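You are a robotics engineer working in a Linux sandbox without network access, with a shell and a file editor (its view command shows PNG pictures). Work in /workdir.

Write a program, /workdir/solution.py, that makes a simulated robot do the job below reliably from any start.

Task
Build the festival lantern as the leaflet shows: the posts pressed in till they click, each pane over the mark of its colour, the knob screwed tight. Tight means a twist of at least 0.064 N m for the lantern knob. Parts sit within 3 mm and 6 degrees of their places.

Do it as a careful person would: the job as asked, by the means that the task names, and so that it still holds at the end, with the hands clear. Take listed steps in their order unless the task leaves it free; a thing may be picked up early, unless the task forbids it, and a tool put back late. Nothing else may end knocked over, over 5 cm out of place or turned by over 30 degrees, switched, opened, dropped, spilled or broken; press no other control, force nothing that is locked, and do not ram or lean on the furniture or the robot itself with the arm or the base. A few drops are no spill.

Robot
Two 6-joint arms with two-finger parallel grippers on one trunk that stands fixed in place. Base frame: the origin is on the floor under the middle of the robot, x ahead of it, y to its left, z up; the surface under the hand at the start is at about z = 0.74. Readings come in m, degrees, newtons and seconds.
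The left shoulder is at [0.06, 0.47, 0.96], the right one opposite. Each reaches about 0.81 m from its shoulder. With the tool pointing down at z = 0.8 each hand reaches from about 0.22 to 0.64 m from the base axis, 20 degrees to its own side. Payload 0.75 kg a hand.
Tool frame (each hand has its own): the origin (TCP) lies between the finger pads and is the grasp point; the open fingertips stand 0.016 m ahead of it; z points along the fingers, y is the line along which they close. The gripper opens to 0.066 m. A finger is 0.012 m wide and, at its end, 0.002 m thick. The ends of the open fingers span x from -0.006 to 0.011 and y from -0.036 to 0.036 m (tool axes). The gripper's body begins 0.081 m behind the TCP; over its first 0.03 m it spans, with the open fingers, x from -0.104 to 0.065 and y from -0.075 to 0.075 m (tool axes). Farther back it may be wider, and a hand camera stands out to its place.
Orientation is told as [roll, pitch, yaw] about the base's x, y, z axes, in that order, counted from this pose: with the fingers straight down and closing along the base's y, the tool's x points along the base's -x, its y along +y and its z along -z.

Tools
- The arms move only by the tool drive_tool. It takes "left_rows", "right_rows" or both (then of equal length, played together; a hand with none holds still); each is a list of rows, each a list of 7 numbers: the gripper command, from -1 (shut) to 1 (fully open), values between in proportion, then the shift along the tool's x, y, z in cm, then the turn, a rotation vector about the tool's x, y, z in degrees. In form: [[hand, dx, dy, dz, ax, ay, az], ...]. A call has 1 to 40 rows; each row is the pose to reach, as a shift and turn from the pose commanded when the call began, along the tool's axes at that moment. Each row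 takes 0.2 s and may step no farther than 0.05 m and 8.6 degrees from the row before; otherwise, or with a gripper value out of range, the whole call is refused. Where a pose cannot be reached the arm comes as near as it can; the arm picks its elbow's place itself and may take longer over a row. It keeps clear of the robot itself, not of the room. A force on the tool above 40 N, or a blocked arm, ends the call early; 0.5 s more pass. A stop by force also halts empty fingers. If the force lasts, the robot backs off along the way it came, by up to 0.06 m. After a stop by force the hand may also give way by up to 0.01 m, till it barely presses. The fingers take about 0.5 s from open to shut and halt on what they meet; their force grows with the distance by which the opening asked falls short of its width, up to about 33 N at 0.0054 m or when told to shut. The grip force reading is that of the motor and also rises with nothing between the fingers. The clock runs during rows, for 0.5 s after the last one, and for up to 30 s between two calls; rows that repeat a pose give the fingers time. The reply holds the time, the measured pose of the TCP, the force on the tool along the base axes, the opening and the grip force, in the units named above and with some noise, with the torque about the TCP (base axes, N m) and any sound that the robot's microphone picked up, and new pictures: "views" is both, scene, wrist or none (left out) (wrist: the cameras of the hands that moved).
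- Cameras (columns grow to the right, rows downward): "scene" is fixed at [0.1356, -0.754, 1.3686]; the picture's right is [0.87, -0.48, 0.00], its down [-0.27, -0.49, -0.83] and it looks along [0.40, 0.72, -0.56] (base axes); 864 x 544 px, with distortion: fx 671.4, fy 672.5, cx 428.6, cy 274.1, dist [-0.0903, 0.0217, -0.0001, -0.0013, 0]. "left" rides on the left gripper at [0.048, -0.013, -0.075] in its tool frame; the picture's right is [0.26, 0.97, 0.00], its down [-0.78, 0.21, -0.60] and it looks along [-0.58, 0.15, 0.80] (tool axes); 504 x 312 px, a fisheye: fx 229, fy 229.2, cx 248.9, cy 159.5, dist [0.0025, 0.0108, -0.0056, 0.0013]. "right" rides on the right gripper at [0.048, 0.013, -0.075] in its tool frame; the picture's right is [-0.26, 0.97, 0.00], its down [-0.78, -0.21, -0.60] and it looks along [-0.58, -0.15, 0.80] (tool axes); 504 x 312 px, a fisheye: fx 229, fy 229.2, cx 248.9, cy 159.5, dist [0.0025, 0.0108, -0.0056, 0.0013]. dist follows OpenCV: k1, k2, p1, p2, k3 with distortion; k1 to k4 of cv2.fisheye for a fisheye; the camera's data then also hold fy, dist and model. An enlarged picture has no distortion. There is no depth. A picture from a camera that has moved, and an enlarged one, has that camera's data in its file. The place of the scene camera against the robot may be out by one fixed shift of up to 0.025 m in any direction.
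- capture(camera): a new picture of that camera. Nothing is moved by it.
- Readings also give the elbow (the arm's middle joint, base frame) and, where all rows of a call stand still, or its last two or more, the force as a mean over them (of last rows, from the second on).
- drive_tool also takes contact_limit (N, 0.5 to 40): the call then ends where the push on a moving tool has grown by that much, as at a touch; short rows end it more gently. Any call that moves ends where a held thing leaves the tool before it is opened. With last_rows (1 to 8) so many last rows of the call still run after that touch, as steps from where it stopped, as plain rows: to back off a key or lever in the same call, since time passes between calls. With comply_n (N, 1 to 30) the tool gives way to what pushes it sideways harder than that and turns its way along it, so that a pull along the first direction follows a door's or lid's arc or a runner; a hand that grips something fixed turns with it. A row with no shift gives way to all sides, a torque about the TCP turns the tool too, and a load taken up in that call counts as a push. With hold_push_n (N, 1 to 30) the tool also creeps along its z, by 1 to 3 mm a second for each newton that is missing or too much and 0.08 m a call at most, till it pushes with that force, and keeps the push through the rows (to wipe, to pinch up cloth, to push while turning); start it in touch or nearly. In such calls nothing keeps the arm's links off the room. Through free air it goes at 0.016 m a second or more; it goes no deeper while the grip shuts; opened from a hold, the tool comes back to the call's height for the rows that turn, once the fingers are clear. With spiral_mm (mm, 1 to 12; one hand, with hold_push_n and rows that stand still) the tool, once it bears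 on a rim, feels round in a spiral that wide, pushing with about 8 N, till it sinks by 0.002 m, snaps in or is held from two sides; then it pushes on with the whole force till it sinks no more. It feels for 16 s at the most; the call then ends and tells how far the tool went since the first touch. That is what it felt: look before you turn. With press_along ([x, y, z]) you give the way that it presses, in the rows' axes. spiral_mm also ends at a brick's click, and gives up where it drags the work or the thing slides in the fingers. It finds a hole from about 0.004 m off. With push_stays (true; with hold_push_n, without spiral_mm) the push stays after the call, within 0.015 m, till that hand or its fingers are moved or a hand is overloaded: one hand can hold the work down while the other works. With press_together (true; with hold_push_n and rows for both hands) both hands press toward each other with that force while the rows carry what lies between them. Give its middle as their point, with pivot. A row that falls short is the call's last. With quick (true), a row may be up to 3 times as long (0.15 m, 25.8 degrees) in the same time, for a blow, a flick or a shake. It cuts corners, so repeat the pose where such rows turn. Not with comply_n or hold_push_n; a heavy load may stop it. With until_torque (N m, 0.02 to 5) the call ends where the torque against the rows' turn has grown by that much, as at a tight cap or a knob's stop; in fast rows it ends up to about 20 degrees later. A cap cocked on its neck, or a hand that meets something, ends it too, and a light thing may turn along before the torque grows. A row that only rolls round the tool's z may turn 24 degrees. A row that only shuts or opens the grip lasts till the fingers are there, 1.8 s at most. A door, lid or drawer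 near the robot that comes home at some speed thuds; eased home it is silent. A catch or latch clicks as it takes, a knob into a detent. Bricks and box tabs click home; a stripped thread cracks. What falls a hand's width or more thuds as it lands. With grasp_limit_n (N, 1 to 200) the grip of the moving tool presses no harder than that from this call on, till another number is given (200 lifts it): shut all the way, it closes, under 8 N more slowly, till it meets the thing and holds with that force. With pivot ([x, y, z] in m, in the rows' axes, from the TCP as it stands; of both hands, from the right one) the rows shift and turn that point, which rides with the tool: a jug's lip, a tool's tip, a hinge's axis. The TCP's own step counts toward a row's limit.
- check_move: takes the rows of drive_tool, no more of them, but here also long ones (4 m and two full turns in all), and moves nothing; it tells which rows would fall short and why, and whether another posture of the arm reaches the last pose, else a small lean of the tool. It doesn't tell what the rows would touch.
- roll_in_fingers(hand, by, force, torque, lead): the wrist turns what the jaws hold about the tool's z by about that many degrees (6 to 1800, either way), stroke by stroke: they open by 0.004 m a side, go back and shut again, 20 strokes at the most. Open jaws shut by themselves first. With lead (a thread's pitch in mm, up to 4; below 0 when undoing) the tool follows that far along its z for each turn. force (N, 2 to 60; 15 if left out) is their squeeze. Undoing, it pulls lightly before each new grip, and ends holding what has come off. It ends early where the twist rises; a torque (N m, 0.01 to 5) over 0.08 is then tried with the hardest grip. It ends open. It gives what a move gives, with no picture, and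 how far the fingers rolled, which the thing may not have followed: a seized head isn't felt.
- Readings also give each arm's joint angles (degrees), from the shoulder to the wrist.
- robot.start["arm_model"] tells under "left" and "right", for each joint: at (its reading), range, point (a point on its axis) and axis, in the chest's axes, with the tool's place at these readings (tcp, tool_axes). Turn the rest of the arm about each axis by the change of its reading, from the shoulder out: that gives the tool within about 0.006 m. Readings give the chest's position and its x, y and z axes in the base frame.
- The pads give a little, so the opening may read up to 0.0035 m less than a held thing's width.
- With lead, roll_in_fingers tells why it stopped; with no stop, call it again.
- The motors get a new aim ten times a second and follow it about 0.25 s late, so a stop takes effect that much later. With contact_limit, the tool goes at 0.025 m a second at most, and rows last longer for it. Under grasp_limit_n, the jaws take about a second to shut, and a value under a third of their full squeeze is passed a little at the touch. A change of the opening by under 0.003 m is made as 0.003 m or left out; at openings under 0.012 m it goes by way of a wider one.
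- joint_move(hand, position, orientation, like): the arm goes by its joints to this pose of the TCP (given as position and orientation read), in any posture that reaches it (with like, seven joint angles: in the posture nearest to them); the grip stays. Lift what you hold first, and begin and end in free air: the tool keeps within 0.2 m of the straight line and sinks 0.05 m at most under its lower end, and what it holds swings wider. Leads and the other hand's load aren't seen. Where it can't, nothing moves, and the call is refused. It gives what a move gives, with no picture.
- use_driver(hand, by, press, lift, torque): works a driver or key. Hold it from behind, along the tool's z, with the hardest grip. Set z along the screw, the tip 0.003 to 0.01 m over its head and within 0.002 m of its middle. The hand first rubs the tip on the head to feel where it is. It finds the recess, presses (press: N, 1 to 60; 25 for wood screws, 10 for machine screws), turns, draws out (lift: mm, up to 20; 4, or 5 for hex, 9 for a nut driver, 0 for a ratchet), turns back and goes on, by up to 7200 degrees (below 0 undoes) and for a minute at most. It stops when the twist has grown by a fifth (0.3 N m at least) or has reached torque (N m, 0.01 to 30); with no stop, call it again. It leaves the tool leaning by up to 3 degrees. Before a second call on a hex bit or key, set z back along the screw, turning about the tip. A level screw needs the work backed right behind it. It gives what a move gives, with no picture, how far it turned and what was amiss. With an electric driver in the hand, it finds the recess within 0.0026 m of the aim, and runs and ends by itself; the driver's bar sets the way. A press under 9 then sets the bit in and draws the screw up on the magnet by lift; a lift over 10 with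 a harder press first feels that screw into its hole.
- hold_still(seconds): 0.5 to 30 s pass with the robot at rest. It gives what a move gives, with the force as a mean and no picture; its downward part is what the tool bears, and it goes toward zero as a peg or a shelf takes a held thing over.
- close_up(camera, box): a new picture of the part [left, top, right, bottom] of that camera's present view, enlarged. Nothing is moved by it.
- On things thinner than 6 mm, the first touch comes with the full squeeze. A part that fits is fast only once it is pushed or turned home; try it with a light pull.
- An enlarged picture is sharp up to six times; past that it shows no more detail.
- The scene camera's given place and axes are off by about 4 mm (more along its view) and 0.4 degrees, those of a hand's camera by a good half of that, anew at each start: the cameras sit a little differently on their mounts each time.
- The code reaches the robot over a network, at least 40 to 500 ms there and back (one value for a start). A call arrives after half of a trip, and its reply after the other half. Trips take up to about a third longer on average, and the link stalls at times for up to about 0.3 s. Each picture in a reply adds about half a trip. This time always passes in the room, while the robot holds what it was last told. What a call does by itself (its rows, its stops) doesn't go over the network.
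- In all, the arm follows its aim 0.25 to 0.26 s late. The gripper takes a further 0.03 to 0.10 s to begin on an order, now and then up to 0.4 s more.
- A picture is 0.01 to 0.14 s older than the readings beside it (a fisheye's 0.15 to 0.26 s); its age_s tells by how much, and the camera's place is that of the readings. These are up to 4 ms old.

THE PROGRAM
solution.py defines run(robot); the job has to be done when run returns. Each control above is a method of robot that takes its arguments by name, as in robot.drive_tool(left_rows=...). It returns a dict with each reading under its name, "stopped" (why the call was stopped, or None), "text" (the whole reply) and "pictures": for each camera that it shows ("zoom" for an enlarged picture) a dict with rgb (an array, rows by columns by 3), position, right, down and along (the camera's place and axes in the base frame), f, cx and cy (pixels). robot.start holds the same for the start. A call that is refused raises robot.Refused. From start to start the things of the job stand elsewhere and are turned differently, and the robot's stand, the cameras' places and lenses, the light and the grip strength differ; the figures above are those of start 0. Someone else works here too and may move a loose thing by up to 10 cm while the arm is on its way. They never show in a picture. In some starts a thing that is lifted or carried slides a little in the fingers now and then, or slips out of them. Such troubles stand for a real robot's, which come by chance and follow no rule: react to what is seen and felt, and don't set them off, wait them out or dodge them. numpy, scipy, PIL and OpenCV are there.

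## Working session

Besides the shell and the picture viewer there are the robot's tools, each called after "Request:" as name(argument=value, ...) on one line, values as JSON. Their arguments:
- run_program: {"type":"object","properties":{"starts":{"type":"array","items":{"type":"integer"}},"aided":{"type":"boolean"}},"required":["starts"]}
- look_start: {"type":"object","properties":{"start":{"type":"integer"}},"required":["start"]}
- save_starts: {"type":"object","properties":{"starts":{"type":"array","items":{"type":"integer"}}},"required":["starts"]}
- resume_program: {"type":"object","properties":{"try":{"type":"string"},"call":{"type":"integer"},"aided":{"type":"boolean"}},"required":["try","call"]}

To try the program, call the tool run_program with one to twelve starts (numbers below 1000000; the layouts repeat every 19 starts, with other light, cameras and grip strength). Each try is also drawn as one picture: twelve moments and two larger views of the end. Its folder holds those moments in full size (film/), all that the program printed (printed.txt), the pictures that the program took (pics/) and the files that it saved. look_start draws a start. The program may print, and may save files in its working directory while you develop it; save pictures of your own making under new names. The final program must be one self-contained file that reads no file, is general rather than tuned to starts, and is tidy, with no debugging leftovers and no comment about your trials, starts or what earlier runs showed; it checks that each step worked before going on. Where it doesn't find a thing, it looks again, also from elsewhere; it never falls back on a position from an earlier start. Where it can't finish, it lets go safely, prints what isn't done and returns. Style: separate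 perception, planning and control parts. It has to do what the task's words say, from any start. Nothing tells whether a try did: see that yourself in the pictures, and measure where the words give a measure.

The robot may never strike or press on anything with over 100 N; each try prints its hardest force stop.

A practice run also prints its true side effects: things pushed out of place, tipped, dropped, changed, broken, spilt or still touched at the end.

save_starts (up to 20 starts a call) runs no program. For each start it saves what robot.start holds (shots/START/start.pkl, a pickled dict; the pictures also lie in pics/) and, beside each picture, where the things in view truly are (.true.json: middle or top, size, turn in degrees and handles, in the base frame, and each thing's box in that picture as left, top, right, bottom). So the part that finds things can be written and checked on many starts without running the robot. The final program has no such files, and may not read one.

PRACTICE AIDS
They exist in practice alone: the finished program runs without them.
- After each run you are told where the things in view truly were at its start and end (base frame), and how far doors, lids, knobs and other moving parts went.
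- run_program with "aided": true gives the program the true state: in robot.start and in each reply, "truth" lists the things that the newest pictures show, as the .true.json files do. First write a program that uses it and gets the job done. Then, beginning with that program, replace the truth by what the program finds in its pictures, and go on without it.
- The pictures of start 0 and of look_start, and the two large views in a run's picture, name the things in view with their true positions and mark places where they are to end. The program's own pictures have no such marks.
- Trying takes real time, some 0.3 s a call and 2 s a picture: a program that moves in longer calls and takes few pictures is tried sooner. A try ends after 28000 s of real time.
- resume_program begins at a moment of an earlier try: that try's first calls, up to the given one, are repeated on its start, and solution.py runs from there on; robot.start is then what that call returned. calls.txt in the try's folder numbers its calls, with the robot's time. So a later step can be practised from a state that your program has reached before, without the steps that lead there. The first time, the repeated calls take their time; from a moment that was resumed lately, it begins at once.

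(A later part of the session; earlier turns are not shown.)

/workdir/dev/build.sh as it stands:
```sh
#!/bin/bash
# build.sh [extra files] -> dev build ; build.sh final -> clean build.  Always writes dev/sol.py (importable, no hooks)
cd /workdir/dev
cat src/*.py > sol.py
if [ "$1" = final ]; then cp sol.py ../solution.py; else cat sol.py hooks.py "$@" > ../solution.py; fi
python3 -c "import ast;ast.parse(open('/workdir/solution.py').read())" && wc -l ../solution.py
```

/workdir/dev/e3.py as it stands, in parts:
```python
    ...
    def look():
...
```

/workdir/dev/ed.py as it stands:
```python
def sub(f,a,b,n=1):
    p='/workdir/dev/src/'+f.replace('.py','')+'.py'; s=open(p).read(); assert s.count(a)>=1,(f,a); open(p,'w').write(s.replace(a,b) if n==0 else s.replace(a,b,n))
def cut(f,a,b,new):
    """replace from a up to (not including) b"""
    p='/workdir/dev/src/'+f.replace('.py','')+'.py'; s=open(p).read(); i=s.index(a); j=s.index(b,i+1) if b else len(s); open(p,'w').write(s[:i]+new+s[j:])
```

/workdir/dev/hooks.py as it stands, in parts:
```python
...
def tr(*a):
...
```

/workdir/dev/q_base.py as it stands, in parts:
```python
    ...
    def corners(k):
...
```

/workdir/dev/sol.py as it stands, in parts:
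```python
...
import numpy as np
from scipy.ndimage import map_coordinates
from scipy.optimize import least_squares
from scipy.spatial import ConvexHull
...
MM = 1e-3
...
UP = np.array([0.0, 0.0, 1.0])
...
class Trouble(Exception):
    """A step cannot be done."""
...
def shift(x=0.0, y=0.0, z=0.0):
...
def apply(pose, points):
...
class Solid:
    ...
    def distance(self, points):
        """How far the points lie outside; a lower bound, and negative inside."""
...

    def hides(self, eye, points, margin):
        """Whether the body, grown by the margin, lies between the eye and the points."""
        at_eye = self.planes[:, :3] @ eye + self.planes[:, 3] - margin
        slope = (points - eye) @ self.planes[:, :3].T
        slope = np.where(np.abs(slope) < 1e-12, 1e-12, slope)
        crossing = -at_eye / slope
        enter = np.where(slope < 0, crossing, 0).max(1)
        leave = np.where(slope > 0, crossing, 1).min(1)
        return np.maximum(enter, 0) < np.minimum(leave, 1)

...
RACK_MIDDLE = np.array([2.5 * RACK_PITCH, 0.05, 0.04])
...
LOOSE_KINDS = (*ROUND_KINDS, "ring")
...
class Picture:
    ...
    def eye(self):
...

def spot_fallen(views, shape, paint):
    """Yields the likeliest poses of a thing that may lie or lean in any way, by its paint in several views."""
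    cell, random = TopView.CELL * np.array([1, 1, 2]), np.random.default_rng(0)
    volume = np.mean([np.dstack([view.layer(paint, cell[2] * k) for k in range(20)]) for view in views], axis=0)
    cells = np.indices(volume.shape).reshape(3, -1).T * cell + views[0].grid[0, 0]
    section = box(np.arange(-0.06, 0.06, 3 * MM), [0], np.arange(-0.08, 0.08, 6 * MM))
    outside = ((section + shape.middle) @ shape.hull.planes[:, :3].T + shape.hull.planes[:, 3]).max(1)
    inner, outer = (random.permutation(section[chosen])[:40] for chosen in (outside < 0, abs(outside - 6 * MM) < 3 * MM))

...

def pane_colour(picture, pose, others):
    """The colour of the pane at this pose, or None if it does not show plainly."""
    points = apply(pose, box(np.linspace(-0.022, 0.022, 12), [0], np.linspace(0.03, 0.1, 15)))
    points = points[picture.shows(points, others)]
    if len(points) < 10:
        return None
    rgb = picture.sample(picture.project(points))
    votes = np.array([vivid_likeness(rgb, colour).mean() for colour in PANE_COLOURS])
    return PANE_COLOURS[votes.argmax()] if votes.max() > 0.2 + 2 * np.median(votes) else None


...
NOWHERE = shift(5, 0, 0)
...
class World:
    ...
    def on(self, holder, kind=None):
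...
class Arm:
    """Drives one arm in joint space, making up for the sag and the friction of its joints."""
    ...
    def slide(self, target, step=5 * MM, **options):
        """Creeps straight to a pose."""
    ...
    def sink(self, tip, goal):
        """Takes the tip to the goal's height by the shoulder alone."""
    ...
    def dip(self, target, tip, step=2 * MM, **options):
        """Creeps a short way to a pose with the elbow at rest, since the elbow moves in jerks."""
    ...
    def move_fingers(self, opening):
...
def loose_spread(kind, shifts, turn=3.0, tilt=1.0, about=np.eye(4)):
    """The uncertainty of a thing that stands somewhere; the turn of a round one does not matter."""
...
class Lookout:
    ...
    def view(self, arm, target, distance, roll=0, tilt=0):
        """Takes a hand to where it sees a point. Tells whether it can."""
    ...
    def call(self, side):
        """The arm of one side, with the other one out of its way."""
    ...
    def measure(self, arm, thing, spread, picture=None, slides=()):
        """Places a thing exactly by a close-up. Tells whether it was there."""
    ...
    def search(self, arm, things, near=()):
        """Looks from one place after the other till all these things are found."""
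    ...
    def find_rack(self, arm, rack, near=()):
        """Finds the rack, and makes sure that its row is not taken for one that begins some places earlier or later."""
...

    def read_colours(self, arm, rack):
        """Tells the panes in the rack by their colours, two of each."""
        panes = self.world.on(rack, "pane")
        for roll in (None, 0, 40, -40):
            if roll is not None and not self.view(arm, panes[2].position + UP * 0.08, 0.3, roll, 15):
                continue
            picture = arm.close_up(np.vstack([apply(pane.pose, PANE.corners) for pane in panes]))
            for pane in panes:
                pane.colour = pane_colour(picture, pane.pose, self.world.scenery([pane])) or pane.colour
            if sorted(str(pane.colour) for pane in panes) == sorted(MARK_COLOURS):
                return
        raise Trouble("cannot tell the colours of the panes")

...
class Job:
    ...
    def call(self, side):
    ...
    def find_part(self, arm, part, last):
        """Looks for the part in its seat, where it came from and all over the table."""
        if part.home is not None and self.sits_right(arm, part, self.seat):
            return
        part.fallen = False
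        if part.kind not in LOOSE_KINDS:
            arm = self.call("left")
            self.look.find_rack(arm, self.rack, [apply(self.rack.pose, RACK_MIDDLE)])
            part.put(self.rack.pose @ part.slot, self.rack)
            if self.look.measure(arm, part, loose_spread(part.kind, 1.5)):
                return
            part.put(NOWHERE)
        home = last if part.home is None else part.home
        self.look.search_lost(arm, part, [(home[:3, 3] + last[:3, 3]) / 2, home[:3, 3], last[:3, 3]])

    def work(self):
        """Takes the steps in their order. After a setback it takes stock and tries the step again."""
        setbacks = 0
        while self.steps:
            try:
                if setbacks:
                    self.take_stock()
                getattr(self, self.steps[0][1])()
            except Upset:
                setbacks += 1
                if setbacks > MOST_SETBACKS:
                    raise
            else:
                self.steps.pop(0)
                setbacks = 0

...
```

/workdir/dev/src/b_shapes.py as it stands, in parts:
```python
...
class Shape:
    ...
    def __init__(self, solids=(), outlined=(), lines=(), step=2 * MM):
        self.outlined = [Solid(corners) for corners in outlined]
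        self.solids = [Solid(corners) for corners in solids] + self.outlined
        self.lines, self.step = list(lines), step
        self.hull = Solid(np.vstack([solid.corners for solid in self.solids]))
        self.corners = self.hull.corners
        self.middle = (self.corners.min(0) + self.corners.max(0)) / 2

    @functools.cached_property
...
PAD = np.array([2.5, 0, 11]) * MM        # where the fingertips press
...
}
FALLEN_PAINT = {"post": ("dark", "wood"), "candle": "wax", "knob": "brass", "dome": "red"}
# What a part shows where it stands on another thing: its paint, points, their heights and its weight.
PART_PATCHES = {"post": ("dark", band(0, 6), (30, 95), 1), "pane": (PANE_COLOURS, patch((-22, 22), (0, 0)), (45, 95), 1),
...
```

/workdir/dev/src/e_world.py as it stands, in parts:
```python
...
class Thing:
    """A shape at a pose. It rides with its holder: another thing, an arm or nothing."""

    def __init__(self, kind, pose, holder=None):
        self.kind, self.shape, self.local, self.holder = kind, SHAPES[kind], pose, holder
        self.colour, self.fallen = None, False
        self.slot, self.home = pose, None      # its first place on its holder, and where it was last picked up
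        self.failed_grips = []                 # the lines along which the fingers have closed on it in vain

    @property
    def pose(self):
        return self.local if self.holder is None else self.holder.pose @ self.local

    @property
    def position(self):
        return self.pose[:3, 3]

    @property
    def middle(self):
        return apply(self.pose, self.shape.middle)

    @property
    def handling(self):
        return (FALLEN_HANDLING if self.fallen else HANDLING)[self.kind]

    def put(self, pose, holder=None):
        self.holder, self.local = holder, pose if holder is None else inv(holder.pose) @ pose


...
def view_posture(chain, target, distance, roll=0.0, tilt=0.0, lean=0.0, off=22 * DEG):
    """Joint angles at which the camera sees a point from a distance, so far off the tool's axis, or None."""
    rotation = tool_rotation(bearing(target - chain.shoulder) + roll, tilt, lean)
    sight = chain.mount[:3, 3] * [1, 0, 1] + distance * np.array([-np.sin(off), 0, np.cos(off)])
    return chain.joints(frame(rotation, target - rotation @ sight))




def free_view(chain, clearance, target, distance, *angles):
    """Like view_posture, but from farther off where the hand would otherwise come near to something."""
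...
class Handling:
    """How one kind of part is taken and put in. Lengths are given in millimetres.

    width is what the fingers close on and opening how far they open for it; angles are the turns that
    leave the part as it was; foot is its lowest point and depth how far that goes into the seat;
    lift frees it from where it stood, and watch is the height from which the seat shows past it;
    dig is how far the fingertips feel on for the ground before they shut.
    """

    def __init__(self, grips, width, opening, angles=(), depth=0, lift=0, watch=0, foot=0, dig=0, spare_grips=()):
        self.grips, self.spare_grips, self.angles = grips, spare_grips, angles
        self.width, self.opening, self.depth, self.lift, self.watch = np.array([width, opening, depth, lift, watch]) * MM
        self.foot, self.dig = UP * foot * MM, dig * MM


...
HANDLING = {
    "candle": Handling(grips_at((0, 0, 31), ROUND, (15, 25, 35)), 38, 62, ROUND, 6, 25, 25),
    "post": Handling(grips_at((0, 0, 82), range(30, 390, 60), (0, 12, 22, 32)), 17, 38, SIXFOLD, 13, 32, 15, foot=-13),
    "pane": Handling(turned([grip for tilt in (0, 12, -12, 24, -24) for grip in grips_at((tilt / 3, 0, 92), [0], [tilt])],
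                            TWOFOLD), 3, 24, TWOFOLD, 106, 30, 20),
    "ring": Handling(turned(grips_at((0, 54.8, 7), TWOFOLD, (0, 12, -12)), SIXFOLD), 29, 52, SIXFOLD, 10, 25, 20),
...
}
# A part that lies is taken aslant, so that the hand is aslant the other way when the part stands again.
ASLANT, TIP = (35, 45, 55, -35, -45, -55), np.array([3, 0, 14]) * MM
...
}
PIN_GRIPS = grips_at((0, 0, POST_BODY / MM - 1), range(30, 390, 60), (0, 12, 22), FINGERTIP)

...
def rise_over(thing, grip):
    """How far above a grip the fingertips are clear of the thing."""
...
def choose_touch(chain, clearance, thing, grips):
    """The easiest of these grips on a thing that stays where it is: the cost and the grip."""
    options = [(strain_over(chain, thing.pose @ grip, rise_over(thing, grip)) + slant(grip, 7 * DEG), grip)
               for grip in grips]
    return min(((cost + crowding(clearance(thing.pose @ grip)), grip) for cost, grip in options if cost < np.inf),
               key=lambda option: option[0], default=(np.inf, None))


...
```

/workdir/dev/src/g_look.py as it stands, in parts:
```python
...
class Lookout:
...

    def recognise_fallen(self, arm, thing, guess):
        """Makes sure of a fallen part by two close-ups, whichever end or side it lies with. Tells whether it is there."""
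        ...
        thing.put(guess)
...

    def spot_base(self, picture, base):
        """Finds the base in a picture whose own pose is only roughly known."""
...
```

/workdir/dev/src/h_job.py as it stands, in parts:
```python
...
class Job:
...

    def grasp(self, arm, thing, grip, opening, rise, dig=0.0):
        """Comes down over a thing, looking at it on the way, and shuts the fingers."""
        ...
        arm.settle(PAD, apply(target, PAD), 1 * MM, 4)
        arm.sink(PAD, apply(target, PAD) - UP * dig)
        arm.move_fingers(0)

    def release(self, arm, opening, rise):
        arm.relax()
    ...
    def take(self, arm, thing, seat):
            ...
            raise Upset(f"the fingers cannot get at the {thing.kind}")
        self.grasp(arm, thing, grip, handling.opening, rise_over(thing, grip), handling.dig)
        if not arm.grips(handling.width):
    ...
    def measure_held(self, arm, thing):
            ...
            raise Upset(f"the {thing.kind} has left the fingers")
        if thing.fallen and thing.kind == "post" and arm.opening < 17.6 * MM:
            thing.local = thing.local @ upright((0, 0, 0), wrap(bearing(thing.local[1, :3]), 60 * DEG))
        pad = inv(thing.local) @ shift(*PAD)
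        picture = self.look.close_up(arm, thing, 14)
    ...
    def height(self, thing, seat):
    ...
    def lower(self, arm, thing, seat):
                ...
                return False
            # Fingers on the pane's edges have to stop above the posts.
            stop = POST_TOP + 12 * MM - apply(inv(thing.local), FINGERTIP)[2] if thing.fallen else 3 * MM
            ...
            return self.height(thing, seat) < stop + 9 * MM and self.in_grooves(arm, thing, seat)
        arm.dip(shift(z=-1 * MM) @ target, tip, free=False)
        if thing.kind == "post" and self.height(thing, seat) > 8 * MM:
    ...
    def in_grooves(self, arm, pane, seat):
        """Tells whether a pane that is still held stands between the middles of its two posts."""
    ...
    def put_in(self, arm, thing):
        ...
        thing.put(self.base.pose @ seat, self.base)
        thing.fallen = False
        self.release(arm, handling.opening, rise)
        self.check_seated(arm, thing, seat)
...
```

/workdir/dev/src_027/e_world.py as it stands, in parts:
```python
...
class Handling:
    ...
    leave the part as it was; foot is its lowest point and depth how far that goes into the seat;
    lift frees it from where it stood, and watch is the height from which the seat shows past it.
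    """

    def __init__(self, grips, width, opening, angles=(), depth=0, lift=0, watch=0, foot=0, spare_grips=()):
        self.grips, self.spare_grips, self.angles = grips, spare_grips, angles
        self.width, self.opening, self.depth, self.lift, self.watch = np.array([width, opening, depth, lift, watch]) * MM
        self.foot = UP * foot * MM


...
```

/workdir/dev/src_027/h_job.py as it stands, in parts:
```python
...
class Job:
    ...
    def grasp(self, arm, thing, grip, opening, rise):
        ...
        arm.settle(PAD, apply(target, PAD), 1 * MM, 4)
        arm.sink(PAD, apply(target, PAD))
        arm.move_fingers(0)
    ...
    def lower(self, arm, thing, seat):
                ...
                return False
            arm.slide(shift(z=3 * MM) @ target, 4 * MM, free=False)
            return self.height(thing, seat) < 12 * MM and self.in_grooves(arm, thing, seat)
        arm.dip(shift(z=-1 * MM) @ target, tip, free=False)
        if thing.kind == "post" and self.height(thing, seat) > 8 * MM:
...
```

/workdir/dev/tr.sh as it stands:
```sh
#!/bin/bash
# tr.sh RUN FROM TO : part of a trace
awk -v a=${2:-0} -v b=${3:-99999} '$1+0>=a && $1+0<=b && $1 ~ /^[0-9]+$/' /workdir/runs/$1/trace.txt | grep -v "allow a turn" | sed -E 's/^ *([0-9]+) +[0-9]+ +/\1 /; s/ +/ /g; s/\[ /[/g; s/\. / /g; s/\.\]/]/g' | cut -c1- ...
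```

```bash
cd /workdir/dev && cp -r src src_fallen && python3 - <<'P'
from ed import *
cut('c_vision','def spot_fallen','def pane_colour','')
sub('a_geometry','from scipy.ndimage import map_coordinates\n','')
sub('b_shapes','        self.middle = (self.corners.min(0) + self.corners.max(0)) / 2\n','')
sub('b_shapes','FALLEN_PAINT = {"post": ("dark", "wood"), "candle": "wax", "knob": "brass", "dome": "red"}\n','')
sub('e_world','        self.colour, self.fallen = None, False\n','        self.colour, self.handling = None, HANDLING.get(kind)\n')
cut('e_world','    @property\n    def middle','    def put(','')
cut('e_world','# A part that lies is taken aslant','PIN_GRIPS','')
sub('e_world','''    lift frees it from where it stood, and watch is the height from which the seat shows past it;
    dig is how far the fingertips feel on for the ground before they shut.
''','''    lift frees it from where it stood, and watch is the height from which the seat shows past it.
''')
sub('e_world','foot=0, dig=0, spare','foot=0, spare')
sub('e_world','        self.foot, self.dig = UP * foot * MM, dig * MM\n','        self.foot = UP * foot * MM\n')
sub('e_world','rotation @ sight))\n\n\n\n\ndef free_view','rotation @ sight))\n\n\ndef free_view')
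cut('g_look','    def recognise_fallen','    def spot_base','')
sub('h_job','opening, rise, dig=0.0):','opening, rise):')
sub('h_job','arm.sink(PAD, apply(target, PAD) - UP * dig)','arm.sink(PAD, apply(target, PAD))')
sub('h_job','rise_over(thing, grip), handling.dig)','rise_over(thing, grip))')
cut('h_job','        if thing.fallen and thing.kind == "post"','        pad = inv','')
cut('h_job',"            # Fingers on the pane's edges",'        arm.dip(shift(z=-1','''            arm.slide(shift(z=3 * MM) @ target, 4 * MM, free=False)
            return self.height(thing, seat) < 12 * MM and self.in_grooves(arm, thing, seat)
''')
sub('h_job','        thing.fallen = False\n','')
P
diff src_027/h_job.py src/h_job.py; diff src_027/e_world.py src/e_world.py; diff src_027/g_look.py src/g_look.py; diff src_027/b_shapes.py src/b_shapes.py; grep -n "def distance\|\.distance(" src/*
```

```text
14d13
< NOWHERE = shift(5, 0, 0)
146c145
<         handling = HANDLING[thing.kind]
---
>         handling = thing.handling
150c149
<         self.grasp(arm, thing, grip, handling.opening, rise_over(thing.shape, grip))
---
>         self.grasp(arm, thing, grip, handling.opening, rise_over(thing, grip))
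153c152
<             self.release(arm, handling.opening, rise_over(thing.shape, grip))
---
>             self.release(arm, handling.opening, rise_over(thing, grip))
165c164
<         if not arm.grips(HANDLING[thing.kind].width):
---
>         if not arm.grips(thing.handling.width):
176c175
<         handling = HANDLING[thing.kind]
---
>         handling = thing.handling
199c198
<         handling = HANDLING[thing.kind]
---
>         handling = thing.handling
210c209
<         foot = HANDLING[thing.kind].foot
---
>         foot = thing.handling.foot
215c214
<         handling = HANDLING[thing.kind]
---
>         handling = thing.handling
228c227
<         arm.press(tip, [10 if thing.kind == "post" else 3])
---
>         arm.press(tip, 10 if thing.kind == "post" else 3)
254c253
<         handling = HANDLING[thing.kind]
---
>         handling = thing.handling
263c262
<         rise = rise_over(thing.shape, inv(thing.local)) + 0.01
---
>         rise = rise_over(thing, inv(thing.local)) + 0.01
311c310
<             self.grasp(arm, post, grip, opening, rise_over(POST, grip))
---
>             self.grasp(arm, post, grip, opening, rise_over(post, grip))
313,314c312,313
<                 arm.press(FINGERTIP, PRESS_FORCES)
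<             self.release(arm, 30 * MM, rise_over(POST, grip) + 0.01)
---
>                 self.press_home(arm, post, seat)
>             self.release(arm, 30 * MM, rise_over(post, grip) + 0.01)
318a318,331
>     def press_home(self, arm, post, seat):
>         """Presses ever harder till the post clicks. Its peg has play, so the wrist turns back any twist on the way."""
>         start = arm.eased_aim()
>         for force in PRESS_FORCES:
>             twisted = wrap(yaw_of(post.local) - yaw_of(seat))
>             if abs(twisted) > 1.2 * DEG:
>                 start[ROLL] += twisted * arm.roll_sense
>             arm.bear_down(FINGERTIP, force, start)
>             if self.count_clicks() > self.clicks:
>                 break
>             if not self.look.measure(arm, post, loose_spread("post", 1.5, 2.5)):
>                 post.local = seat
>         arm.relax()
> 
355c368
<         self.grasp(arm, self.knob, grip, handling.opening, rise_over(KNOB, grip))
---
>         self.grasp(arm, self.knob, grip, handling.opening, rise_over(self.knob, grip))
365c378
<                 return self.release(arm, handling.opening, rise_over(KNOB, grip))
---
>                 return self.release(arm, handling.opening, rise_over(self.knob, grip))
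386c399
<         held = part is not None and part.holder in self.arms.values() and part.holder.grips(HANDLING[part.kind].width)
---
>         held = part is not None and part.holder in self.arms.values() and part.holder.grips(part.handling.width)
404,415c417,426
<         if part.kind in LOOSE_KINDS:
<             return self.look.search(arm, [self.tray, part], [last[:3, 3]])
<         self.look.find_rack(self.call("left"), self.rack, [apply(self.rack.pose, RACK_MIDDLE)])
<         part.put(self.rack.pose @ part.slot, self.rack)
<         if self.look.measure(self.arms["left"], part, loose_spread(part.kind, 1.5)):
<             return
<         part.put(NOWHERE)
<         for place in (last[:3, 3], (last[:3, 3] + self.base.position) / 2, self.base.position, self.rack.position + (0.1, 0.05, 0)):
<             for roll in (0, 50):
<                 if self.look.view(arm, np.r_[place[:2], TABLE], 0.33, roll):
<                     arm.capture()
<         raise Trouble(f"the {part.kind} is lost")
---
>         part.fallen = False
>         if part.kind not in LOOSE_KINDS:
>             arm = self.call("left")
>             self.look.find_rack(arm, self.rack, [apply(self.rack.pose, RACK_MIDDLE)])
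>             part.put(self.rack.pose @ part.slot, self.rack)
>             if self.look.measure(arm, part, loose_spread(part.kind, 1.5)):
>                 return
>             part.put(NOWHERE)
>         home = last if part.home is None else part.home
>         self.look.search_lost(arm, part, [(home[:3, 3] + last[:3, 3]) / 2, home[:3, 3], last[:3, 3]])
438c449
<             self.look.go(arm, arm.chain.joints(shift(z=HANDLING[thing.kind].lift) @ target))
---
>             self.look.go(arm, arm.chain.joints(shift(z=thing.handling.lift) @ target))
0a1,3
> NOWHERE = shift(5, 0, 0)
> 
> 
6c9
<         self.colour = None
---
>         self.colour, self.handling = None, HANDLING.get(kind)
140,141d142
< 
< 
207c208
< def rise_over(shape, grip):
---
> def rise_over(thing, grip):
209c210
<     return shape.corners[:, 2].max() - apply(grip, PAD)[2] + 0.02
---
>     return apply(thing.pose, thing.shape.corners)[:, 2].max() - apply(thing.pose @ grip, PAD)[2] + 0.02
261c262
<     handling = HANDLING[thing.kind]
---
>     handling = thing.handling
267c268
<         return strain_over(chain, pose, max(rise_over(thing.shape, grip), handling.lift)) + slant(grip, 35 * DEG) + shunned
---
>         return strain_over(chain, pose, max(rise_over(thing, grip), handling.lift)) + slant(grip, 35 * DEG) + shunned
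285c286
<     options = [(strain_over(chain, thing.pose @ grip, rise_over(thing.shape, grip)) + slant(grip, 7 * DEG), grip)
---
>     options = [(strain_over(chain, thing.pose @ grip, rise_over(thing, grip)) + slant(grip, 7 * DEG), grip)
15c15
< def loose_spread(kind, shifts, turn=3.0, tilt=1.0):
---
> def loose_spread(kind, shifts, turn=3.0, tilt=1.0, about=np.eye(4)):
17c17
<     return spread_of(shifts, (tilt, tilt, 0.05 if kind in ROUND_KINDS else turn))
---
>     return spread_of(shifts, (tilt, tilt, 0.05 if kind in ROUND_KINDS else turn), about)
157a158,164
> def tray_sides(xs, ys):
>     """The four sides of a tray that spans these millimetres."""
>     sides = [box((x, x + 6 * s), ys, (0, 11)) for x, s in zip(xs, (1, -1))]
>     sides += [box(xs, (y, y + 6 * s), (0, 11)) for y, s in zip(ys, (1, -1))]
>     return [corners * MM for corners in sides]
> 
> 
164,166c171,172
<     solids = [np.array([(x, y, z) for x, y in batten for z in (4, 19)]), box((-17, 247), (97, 143), (4, 24)),
<               box((-23, 253), (-42, 192), (0, 10))]
<     return Shape([corners * MM for corners in solids], lines=lines)
---
>     solids = [np.array([(x, y, z) for x, y in batten for z in (4, 19)]), box((-17, 247), (97, 143), (4, 24))]
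>     return Shape([corners * MM for corners in solids] + tray_sides((-23, 253), (-42, 192)), lines=lines)
170,172c176
<     """The rim of the tray that holds the ring. The frame lies on the table under its middle."""
<     bars = [box((s * 133, s * 139), (-119, 119), (0, 11)) for s in (1, -1)]
<     bars += [box((-139, 139), (s * 113, s * 119), (0, 11)) for s in (1, -1)]
---
>     """The tray that holds the ring. The frame lies on the table under its middle."""
174c178
<     return Shape([corners * MM for corners in bars], lines=[along_path(rim, 6 * MM, trim=20 * MM)])
---
>     return Shape(tray_sides((-139, 139), (-119, 119)), lines=[along_path(rim, 6 * MM, trim=20 * MM)])
src/a_geometry.py:148:    def distance(self, points):
```

```bash
cd /workdir/dev && python3 - <<'P'
from ed import *
cut('h_job','        part.fallen = False\n','    def work(self)','''        if part.kind in LOOSE_KINDS:
            self.look.search(arm, [self.tray, part], [last[:3, 3]])
        else:
            self.look.find_in_rack(self.call("left"), self.rack, part)

''')
sub('h_job','"""Looks for the part in its seat, where it came from and all over the table."""','"""Looks for the part in its seat, and then where it came from."""')
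sub('g_look','    def read_colours(self','''    def find_in_rack(self, arm, rack, part):
        """Looks from several sides for a part that has stayed in its place in the rack, or has fallen back there."""
        self.find_rack(arm, rack, [apply(rack.pose, RACK_MIDDLE)])
        for roll, size in ((0, 1.5), (40, 3), (-40, 3)):
            part.put(rack.pose @ part.slot, rack)
            spread = loose_spread(part.kind, size, 2 * size, size)
            if self.view(arm, part.position + UP * 0.08, 0.22, roll, 10) and self.measure(arm, part, spread):
                return
        part.put(NOWHERE)
        raise Trouble(f"cannot find the {part.kind}")

    def read_colours(self''')
sub('g_look','def loose_spread(kind, shifts, turn=3.0, tilt=1.0, about=np.eye(4)):','def loose_spread(kind, shifts, turn=3.0, tilt=1.0):')
sub('g_look','else turn), about)','else turn))')
cut('a_geometry','    def distance(self','    def hides','')
P
grep -n "\.distance(" *.py | head -3
cat > x_drop.py <<'P'

DROPS = []
def prepare(job):
    slide = Arm.slide
    def slide2(self, target, *a, **k):
        held = JOB.world.on(self)
        if held and sys._getframe(1).f_code.co_name == 'take':
            thing = held[0]
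            if not any(t is thing for t in DROPS):
                DROPS.append(thing); n = len(DROPS) + int(ROBOT.start['left_position'][0] * 1e4)
                if thing.kind in LOOSE_KINDS or n % 2:
                    slide(self, shift(z=-0.004 * (n % 3)) @ target, *a, **k)
                    tr('INJECT drop', thing.kind, thing.position * 1e3)
                    self.move_fingers(self.opening + 0.005); self.move_fingers(0)
        return slide(self, target, *a, **k)
    Arm.slide = slide2
P
./build.sh x_drop.py
```

```text
2331 ../solution.py
```

Request:
run_program(starts=[143,144], aided=true)

```text
start 143: the program ran to its end; ended at 1642 s after 842 calls; force stops 0; side effects: none; picture: runs/029_start143/film.png
truly, at the start (base frame, m): lantern base middle [0.301, -0.003, 0.751], turned -170.0 degrees; electric candle middle [0.536, -0.252, 0.769], turned 10.0 degrees; pink lantern pane middle [0.404, 0.312, 0.796], turned -92.0 degrees; orange lantern pane middle [0.266, 0.317, 0.796], turned -92.0 degrees; teal lantern pane middle [0.45, 0.31, 0.796], turned -92.0 degrees; pink lantern pane middle [0.495, 0.308, 0.796], turned -92.0 degrees; orange lantern pane middle [0.358, 0.314, 0.796], turned -92.0 degrees; teal lantern pane middle [0.312, 0.315, 0.796], turned -92.0 degrees; lantern crown ring middle [0.312, -0.29, 0.757], turned -90.0 degrees; lantern dome middle [0.456, -0.365, 0.777], turned 155.0 degrees; lantern post middle [0.261, 0.197, 0.81], turned -92.0 degrees; lantern post middle [0.307, 0.195, 0.81], turned -92.0 degrees; lantern post middle [0.353, 0.194, 0.81], turned -92.0 degrees; lantern post middle [0.399, 0.192, 0.81], turned -92.0 degrees; lantern post middle [0.445, 0.19, 0.81], turned -92.0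 degrees; lantern post middle [0.491, 0.188, 0.81], turned -92.0 degrees
truly, at the end (base frame, m): lantern base middle [0.3, -0.006, 0.751], turned 21.0 degrees; pink lantern pane middle [0.267, -0.047, 0.814], turned 142.0 degrees; orange lantern pane middle [0.32, -0.056, 0.814], turned -158.0 degrees; teal lantern pane middle [0.247, 0.002, 0.814], turned -99.0 degrees; pink lantern pane middle [0.334, 0.037, 0.814], turned -39.0 degrees; orange lantern pane middle [0.28, 0.044, 0.814], turned 21.0 degrees; teal lantern pane middle [0.353, -0.014, 0.814], turned 81.0 degrees; lantern crown ring middle [0.3, -0.006, 0.873], turned -39.0 degrees; lantern dome middle [0.3, -0.008, 0.904], turned 29.0 degrees; lantern post middle [0.31, 0.056, 0.813], turned 22.0 degrees; lantern post middle [0.252, 0.033, 0.813], turned 22.0 degrees; lantern post middle [0.358, 0.017, 0.813], turned 22.0 degrees; lantern post middle [0.243, -0.028, 0.813], turned 23.0 degrees; lantern post middle [0.291, -0.067, 0.813], turned 20.0 degrees; lantern post middle [0.349, -0.044, 0.813], turned 81.0 degrees; lantern knob middle [0.3, -0.008, 0.938], turned 124.0 degrees
The lantern is built and its knob is tight.
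left to do 0 ['77:the candle has left the fingers', '127:the post has left the fingers', '220:the post has left the fingers', '618:the ring has left the fingers', '665:the dome has left the fingers', '712:the knob has left the fingers']
real 3223 s pics 198 cpu 196

start 144: the program ran to its end; ended at 893 s after 546 calls; force stops 0; side effects: none; picture: runs/029_start144/film.png
truly, at the start (base frame, m): lantern base middle [0.378, -0.059, 0.751], turned -171.0 degrees; electric candle middle [0.455, -0.252, 0.773], turned -90.0 degrees; pink lantern pane middle [0.386, 0.272, 0.796], turned -82.0 degrees; orange lantern pane middle [0.25, 0.253, 0.796], turned -82.0 degrees; teal lantern pane middle [0.432, 0.278, 0.796], turned -82.0 degrees; pink lantern pane middle [0.478, 0.284, 0.796], turned -82.0 degrees; orange lantern pane middle [0.341, 0.266, 0.796], turned -82.0 degrees; teal lantern pane middle [0.295, 0.259, 0.796], turned -82.0 degrees; lantern crown ring middle [0.312, -0.34, 0.757], turned -90.0 degrees; lantern dome middle [0.448, -0.34, 0.776], turned -90.0 degrees; lantern post middle [0.266, 0.134, 0.81], turned -82.0 degrees; lantern post middle [0.311, 0.14, 0.81], turned -82.0 degrees; lantern post middle [0.357, 0.147, 0.81], turned -82.0 degrees; lantern post middle [0.402, 0.153, 0.81], turned -82.0 degrees; lantern post middle [0.448, 0.159, 0.81], turned -82.0 degrees; lantern post middle [0.494, 0.165, 0.81], turned -82.0 degrees
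truly, at the end (base frame, m): lantern base middle [0.322, -0.013, 0.751], turned 22.0 degrees; electric candle middle [0.322, -0.013, 0.783], turned 93.0 degrees; pink lantern pane middle [0.289, -0.056, 0.814], turned 142.0 degrees; orange lantern pane middle [0.342, -0.063, 0.814], turned -158.0 degrees; teal lantern pane middle [0.431, 0.278, 0.796], turned -82.0 degrees; pink lantern pane middle [0.477, 0.284, 0.796], turned -82.0 degrees; orange lantern pane middle [0.346, 0.227, 0.769], turned -114.0 degrees; teal lantern pane middle [0.375, -0.021, 0.814], turned 83.0 degrees; lantern crown ring middle [0.312, -0.34, 0.757], turned -90.0 degrees; lantern dome middle [0.448, -0.34, 0.776], turned -90.0 degrees; lantern post middle [0.273, 0.025, 0.813], turned 22.0 degrees; lantern post middle [0.33, 0.048, 0.813], turned 22.0 degrees; lantern post middle [0.264, -0.037, 0.813], turned 22.0 degrees; lantern post middle [0.379, 0.01, 0.813], turned 23.0 degrees; lantern post middle [0.313, -0.075, 0.813], turned 21.0 degrees; lantern post middle [0.371, -0.051, 0.813], turned 82.0 degrees
Stopped at a pane: cannot find the pane.
Not done: a pane, a pane, a pane, the ring, the dome, the knob, screwing the knob tight, clearing the hands
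left to do 8 ['76:the candle has left the fingers', '262:the post has left the fingers', '350:the post has left the fingers', '416:the pane is not where it was', '524:the pane has left the fingers', '540:cannot find the pane']
real 1655 s pics 141 cpu 152
```

```bash
cd /workdir
grep -n "INJECT\|RAISE" runs/029_start143/trace.txt runs/029_start144/trace.txt | cut -c1-140; W=150 dev/tr.sh 029_start144 408 440 | grep -v "creep" | head -50
```

```text
runs/029_start143/trace.txt:116:  74   177    INJECT drop candle [ 525.9 -251.9  763.9]
runs/029_start143/trace.txt:122:  77   181     RAISE Upset the candle has left the fingers
runs/029_start143/trace.txt:201: 124   264    INJECT drop post [254.9 196.7 792.1]
runs/029_start143/trace.txt:207: 127   268     RAISE Upset the post has left the fingers
runs/029_start143/trace.txt:350: 217   444    INJECT drop post [349.  192.1 796.4]
runs/029_start143/trace.txt:356: 220   448     RAISE Upset the post has left the fingers
runs/029_start143/trace.txt:516: 319   630    INJECT drop post [439.  187.9 783.8]
runs/029_start143/trace.txt:660: 415   787    INJECT drop pane [262.7 314.8 774. ]
runs/029_start143/trace.txt:746: 468   899    INJECT drop pane [400.2 309.6 777.4]
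runs/029_start143/trace.txt:864: 554  1094    INJECT drop pane [446.1 307.7 768.2]
runs/029_start143/trace.txt:952: 615  1213    INJECT drop ring [ 306.9 -287.7  776.1]
runs/029_start143/trace.txt:958: 618  1216     RAISE Upset the ring has left the fingers
runs/029_start143/trace.txt:1029: 662  1295    INJECT drop dome [ 450.7 -365.2  763. ]
runs/029_start143/trace.txt:1035: 665  1300     RAISE Upset the dome has left the fingers
runs/029_start143/trace.txt:1107: 709  1378    INJECT drop knob [ 333.4 -466.   771.2]
runs/029_start143/trace.txt:1113: 712  1383     RAISE Upset the knob has left the fingers
runs/029_start144/trace.txt:112:  73   144    INJECT drop candle [ 456.9 -254.1  769.6]
runs/029_start144/trace.txt:118:  76   147     RAISE Upset the candle has left the fingers
runs/029_start144/trace.txt:260: 165   277    INJECT drop post [313.  139.6 784.1]
runs/029_start144/trace.txt:405: 259   408    INJECT drop post [405.4 149.8 790.7]
runs/029_start144/trace.txt:411: 262   411     RAISE Upset the post has left the fingers
runs/029_start144/trace.txt:550: 347   546    INJECT drop post [495.5 164.9 789.3]
runs/029_start144/trace.txt:556: 350   550     RAISE Upset the post has left the fingers
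runs/029_start144/trace.txt:670: 416   660     RAISE Upset the pane is not where it was
runs/029_start144/trace.txt:702: 434   691    INJECT drop pane [299.8 256.5 770.8]
runs/029_start144/trace.txt:820: 521   853    INJECT drop pane [343.6 262.9 775. ]
runs/029_start144/trace.txt:826: 524   856     RAISE Upset the pane has left the fingers
runs/029_start144/trace.txt:854: 540   881   RAISE Trouble cannot find the pane
408 height 87.1
409 height 1.6
409 > in_grooves left pane
410 fit#141 base pic 410 share 0.75 n 1019 [0.1 -0.7 0.2 -0.1 -0 -0.1] at [325.3 -19.6 759.4]
410 < in_grooves True
410 < lower True
412 move_fingers op 24.1 f 0
413 > check_seated left pane
414 fit#142 base pic 414 share 0.75 n 1053 [-0.2 0.1 0.2 0.1 0.1 -0.1] at [325.2 -19.5 759.6]
414 > sits_right left pane
414 fit#143 pane pic 414 share 0.99 n 20 [-0.1 0.2 0.1 -0.3 -0.2 0.1] at [302.5 29.4 759.8]
414 < sits_right True
414 CKPT a pane
414 > set_pane
414 > mount left pane
414 > take left pane
414 > grasp left pane 0.0240 0.0321
415 go [297.7 253.7 886.3] [42 3 124 0 53 -39]
416 fit#144 pane pic 416 share 0.72 n 37 [2.4 -0.9 0 -0.4 -1.2 -0.1] at [299.3 257.8 743.2]
416 RAISE Upset the pane is not where it was
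416 > take_stock
418 go [278.4 68.7 956.9] [61 15 92 0 63 2]
419 fit#145 base pic 419 share 0.77 n 1546 [0.2 0.6 0.2 -0.1 -0 -0 ] at [325.3 -18.9 759.8]
419 > find_part left pane
419 > search left
420 go [300.9 263.3 1040.2] [41 -9 104 0 85 2]
421 > recognise left rack
421 fit#146 rack pic 421 share 0.81 n 316 [-1.5 5.3 0.8 -0.2 0.1 -0.5] at [265.5 134.3 740.8]
421 fit#147 rack pic 421 share 0.28 n 118 [-2.9 -0.9 0.1 0 -0.1 -4 ] at [468.1 311.1 740.1]
421 fit#148 rack pic 421 share 0.57 n 209 [-7.2 1.3 -0.6 -0.4 -0.4 -0.3] at [286.8 136.3 739.4]
422 fit#149 rack pic 422 share 0.81 n 322 [1.2 -0.3 -0.9 -0.1 0.1 0.1] at [266.7 134 739.9]
422 < recognise True
423 go [308.9 256.3 1045 ] [41 -6 101 0 85 2]
424 fit#150 rack pic 424 share 0.89 n 339 [-0.4 -0 0.8 -0.1 0 -0.1] at [266.3 134 740.7]
424 fit#151 rack pic 424 share 0.81 n 327 [0.1 -0.2 0.1 -0.1 -0.1 -0.1] at [221.2 127.8 740.2]
424 fit#152 rack pic 424 share 0.78 n 259 [-0.6 -0.1 1.1 -0.1 -0.1 -0.1] at [311.8 140 740.8]
425 go [256 295.2 951.9] [42 -21 134 0 57 2]
426 fit#153 pane pic 426 share 0.85 n 60 [1.1 -0.2 -1.3 0.3 -0.2 1 ] at [297.5 258.8 742.7]
426 > set_pane
426 > mount left pane
426 > take left pane
426 > grasp left pane 0.0240 0.0320
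427 go [296.5 257.8 884.6] [42 3 124 0 53 -38]
428 fit#154 pane pic 428 share 0.96 n 52 [-0.4 0.2 0.1 0 0.2 -0.8] at [297.1 259 742.8]
431 settle miss 0.95 calls 1 wl -0.01 q [42 6 125 -0 49 -38]
432 sink [-0.8 0.5 -0.8] F [-1.4 2 0.6]
433 move_fingers op 2.0 f 30
434 INJECT drop pane [299.8 256.5 770.8]
435 move_fingers op 6.1 f 0
436 move_fingers op 2.0 f 30
```

```bash
cd /workdir/dev && python3 m33.py 029 2>&1 | tail -5; python3 m33.py 027 2>&1 | tail -14; ./build.sh
```

```text
029_start143 +0>+1  +0>+1  +0>+1  +0>+2  +0>-1  +0>+0 max tilt 0
029_start144 +0>+0  +0>+0  +0>+0  +0>+1  +0>-1  +0>+0 max tilt 0
027_start126 +0>+0  +0>+0  +0>+1  -1>+1  +0>+0  +0>+0 max tilt 0
027_start127 -1>+5  +0>+0  -1>-1  +0>+2  -1>+0  +0>+0 max tilt 0
027_start128 +0>+0  +0>+0  +0>+0  +0>-1  +0>-2  -1>-2 max tilt 0
027_start129 +0>+0  +0>+0  +0>+1  -1>+1  +0>+2  +0>+0 max tilt 0
027_start130 +0>+0  -1>+0  -1>+0  +0>-1  +0>+0  +0>+0 max tilt 0
027_start131 +0>+0  -1>-1  +0>+1  +0>+0  -1>+0  +0>+0 max tilt 0
027_start132 +0>+0  +0>-1  +0>+0  +0>+0  -1>+0  +0>+0 max tilt 0
027_start133 -1>-1  +0>-1  -1>+1  +0>-2  +1>+0  +0>+0 max tilt 0
027_start135 +0>-1  +0>+0  +0>+0  +0>-1  +0>+0  +0>+0 max tilt 0
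027_start136 +0>+0  +0>+0  +1>+3  +0>+0  +0>-1  +0>+0 max tilt 0
027_start138 +0>+0  +0>-2  +0>-1  +0>-1  +0>+2  +0>-2 max tilt 0
027_start140 -1>+0  -1>+2  +0>-1  +0>+1  +0>+0  +0>+0 max tilt 0
2315 ../solution.py
```

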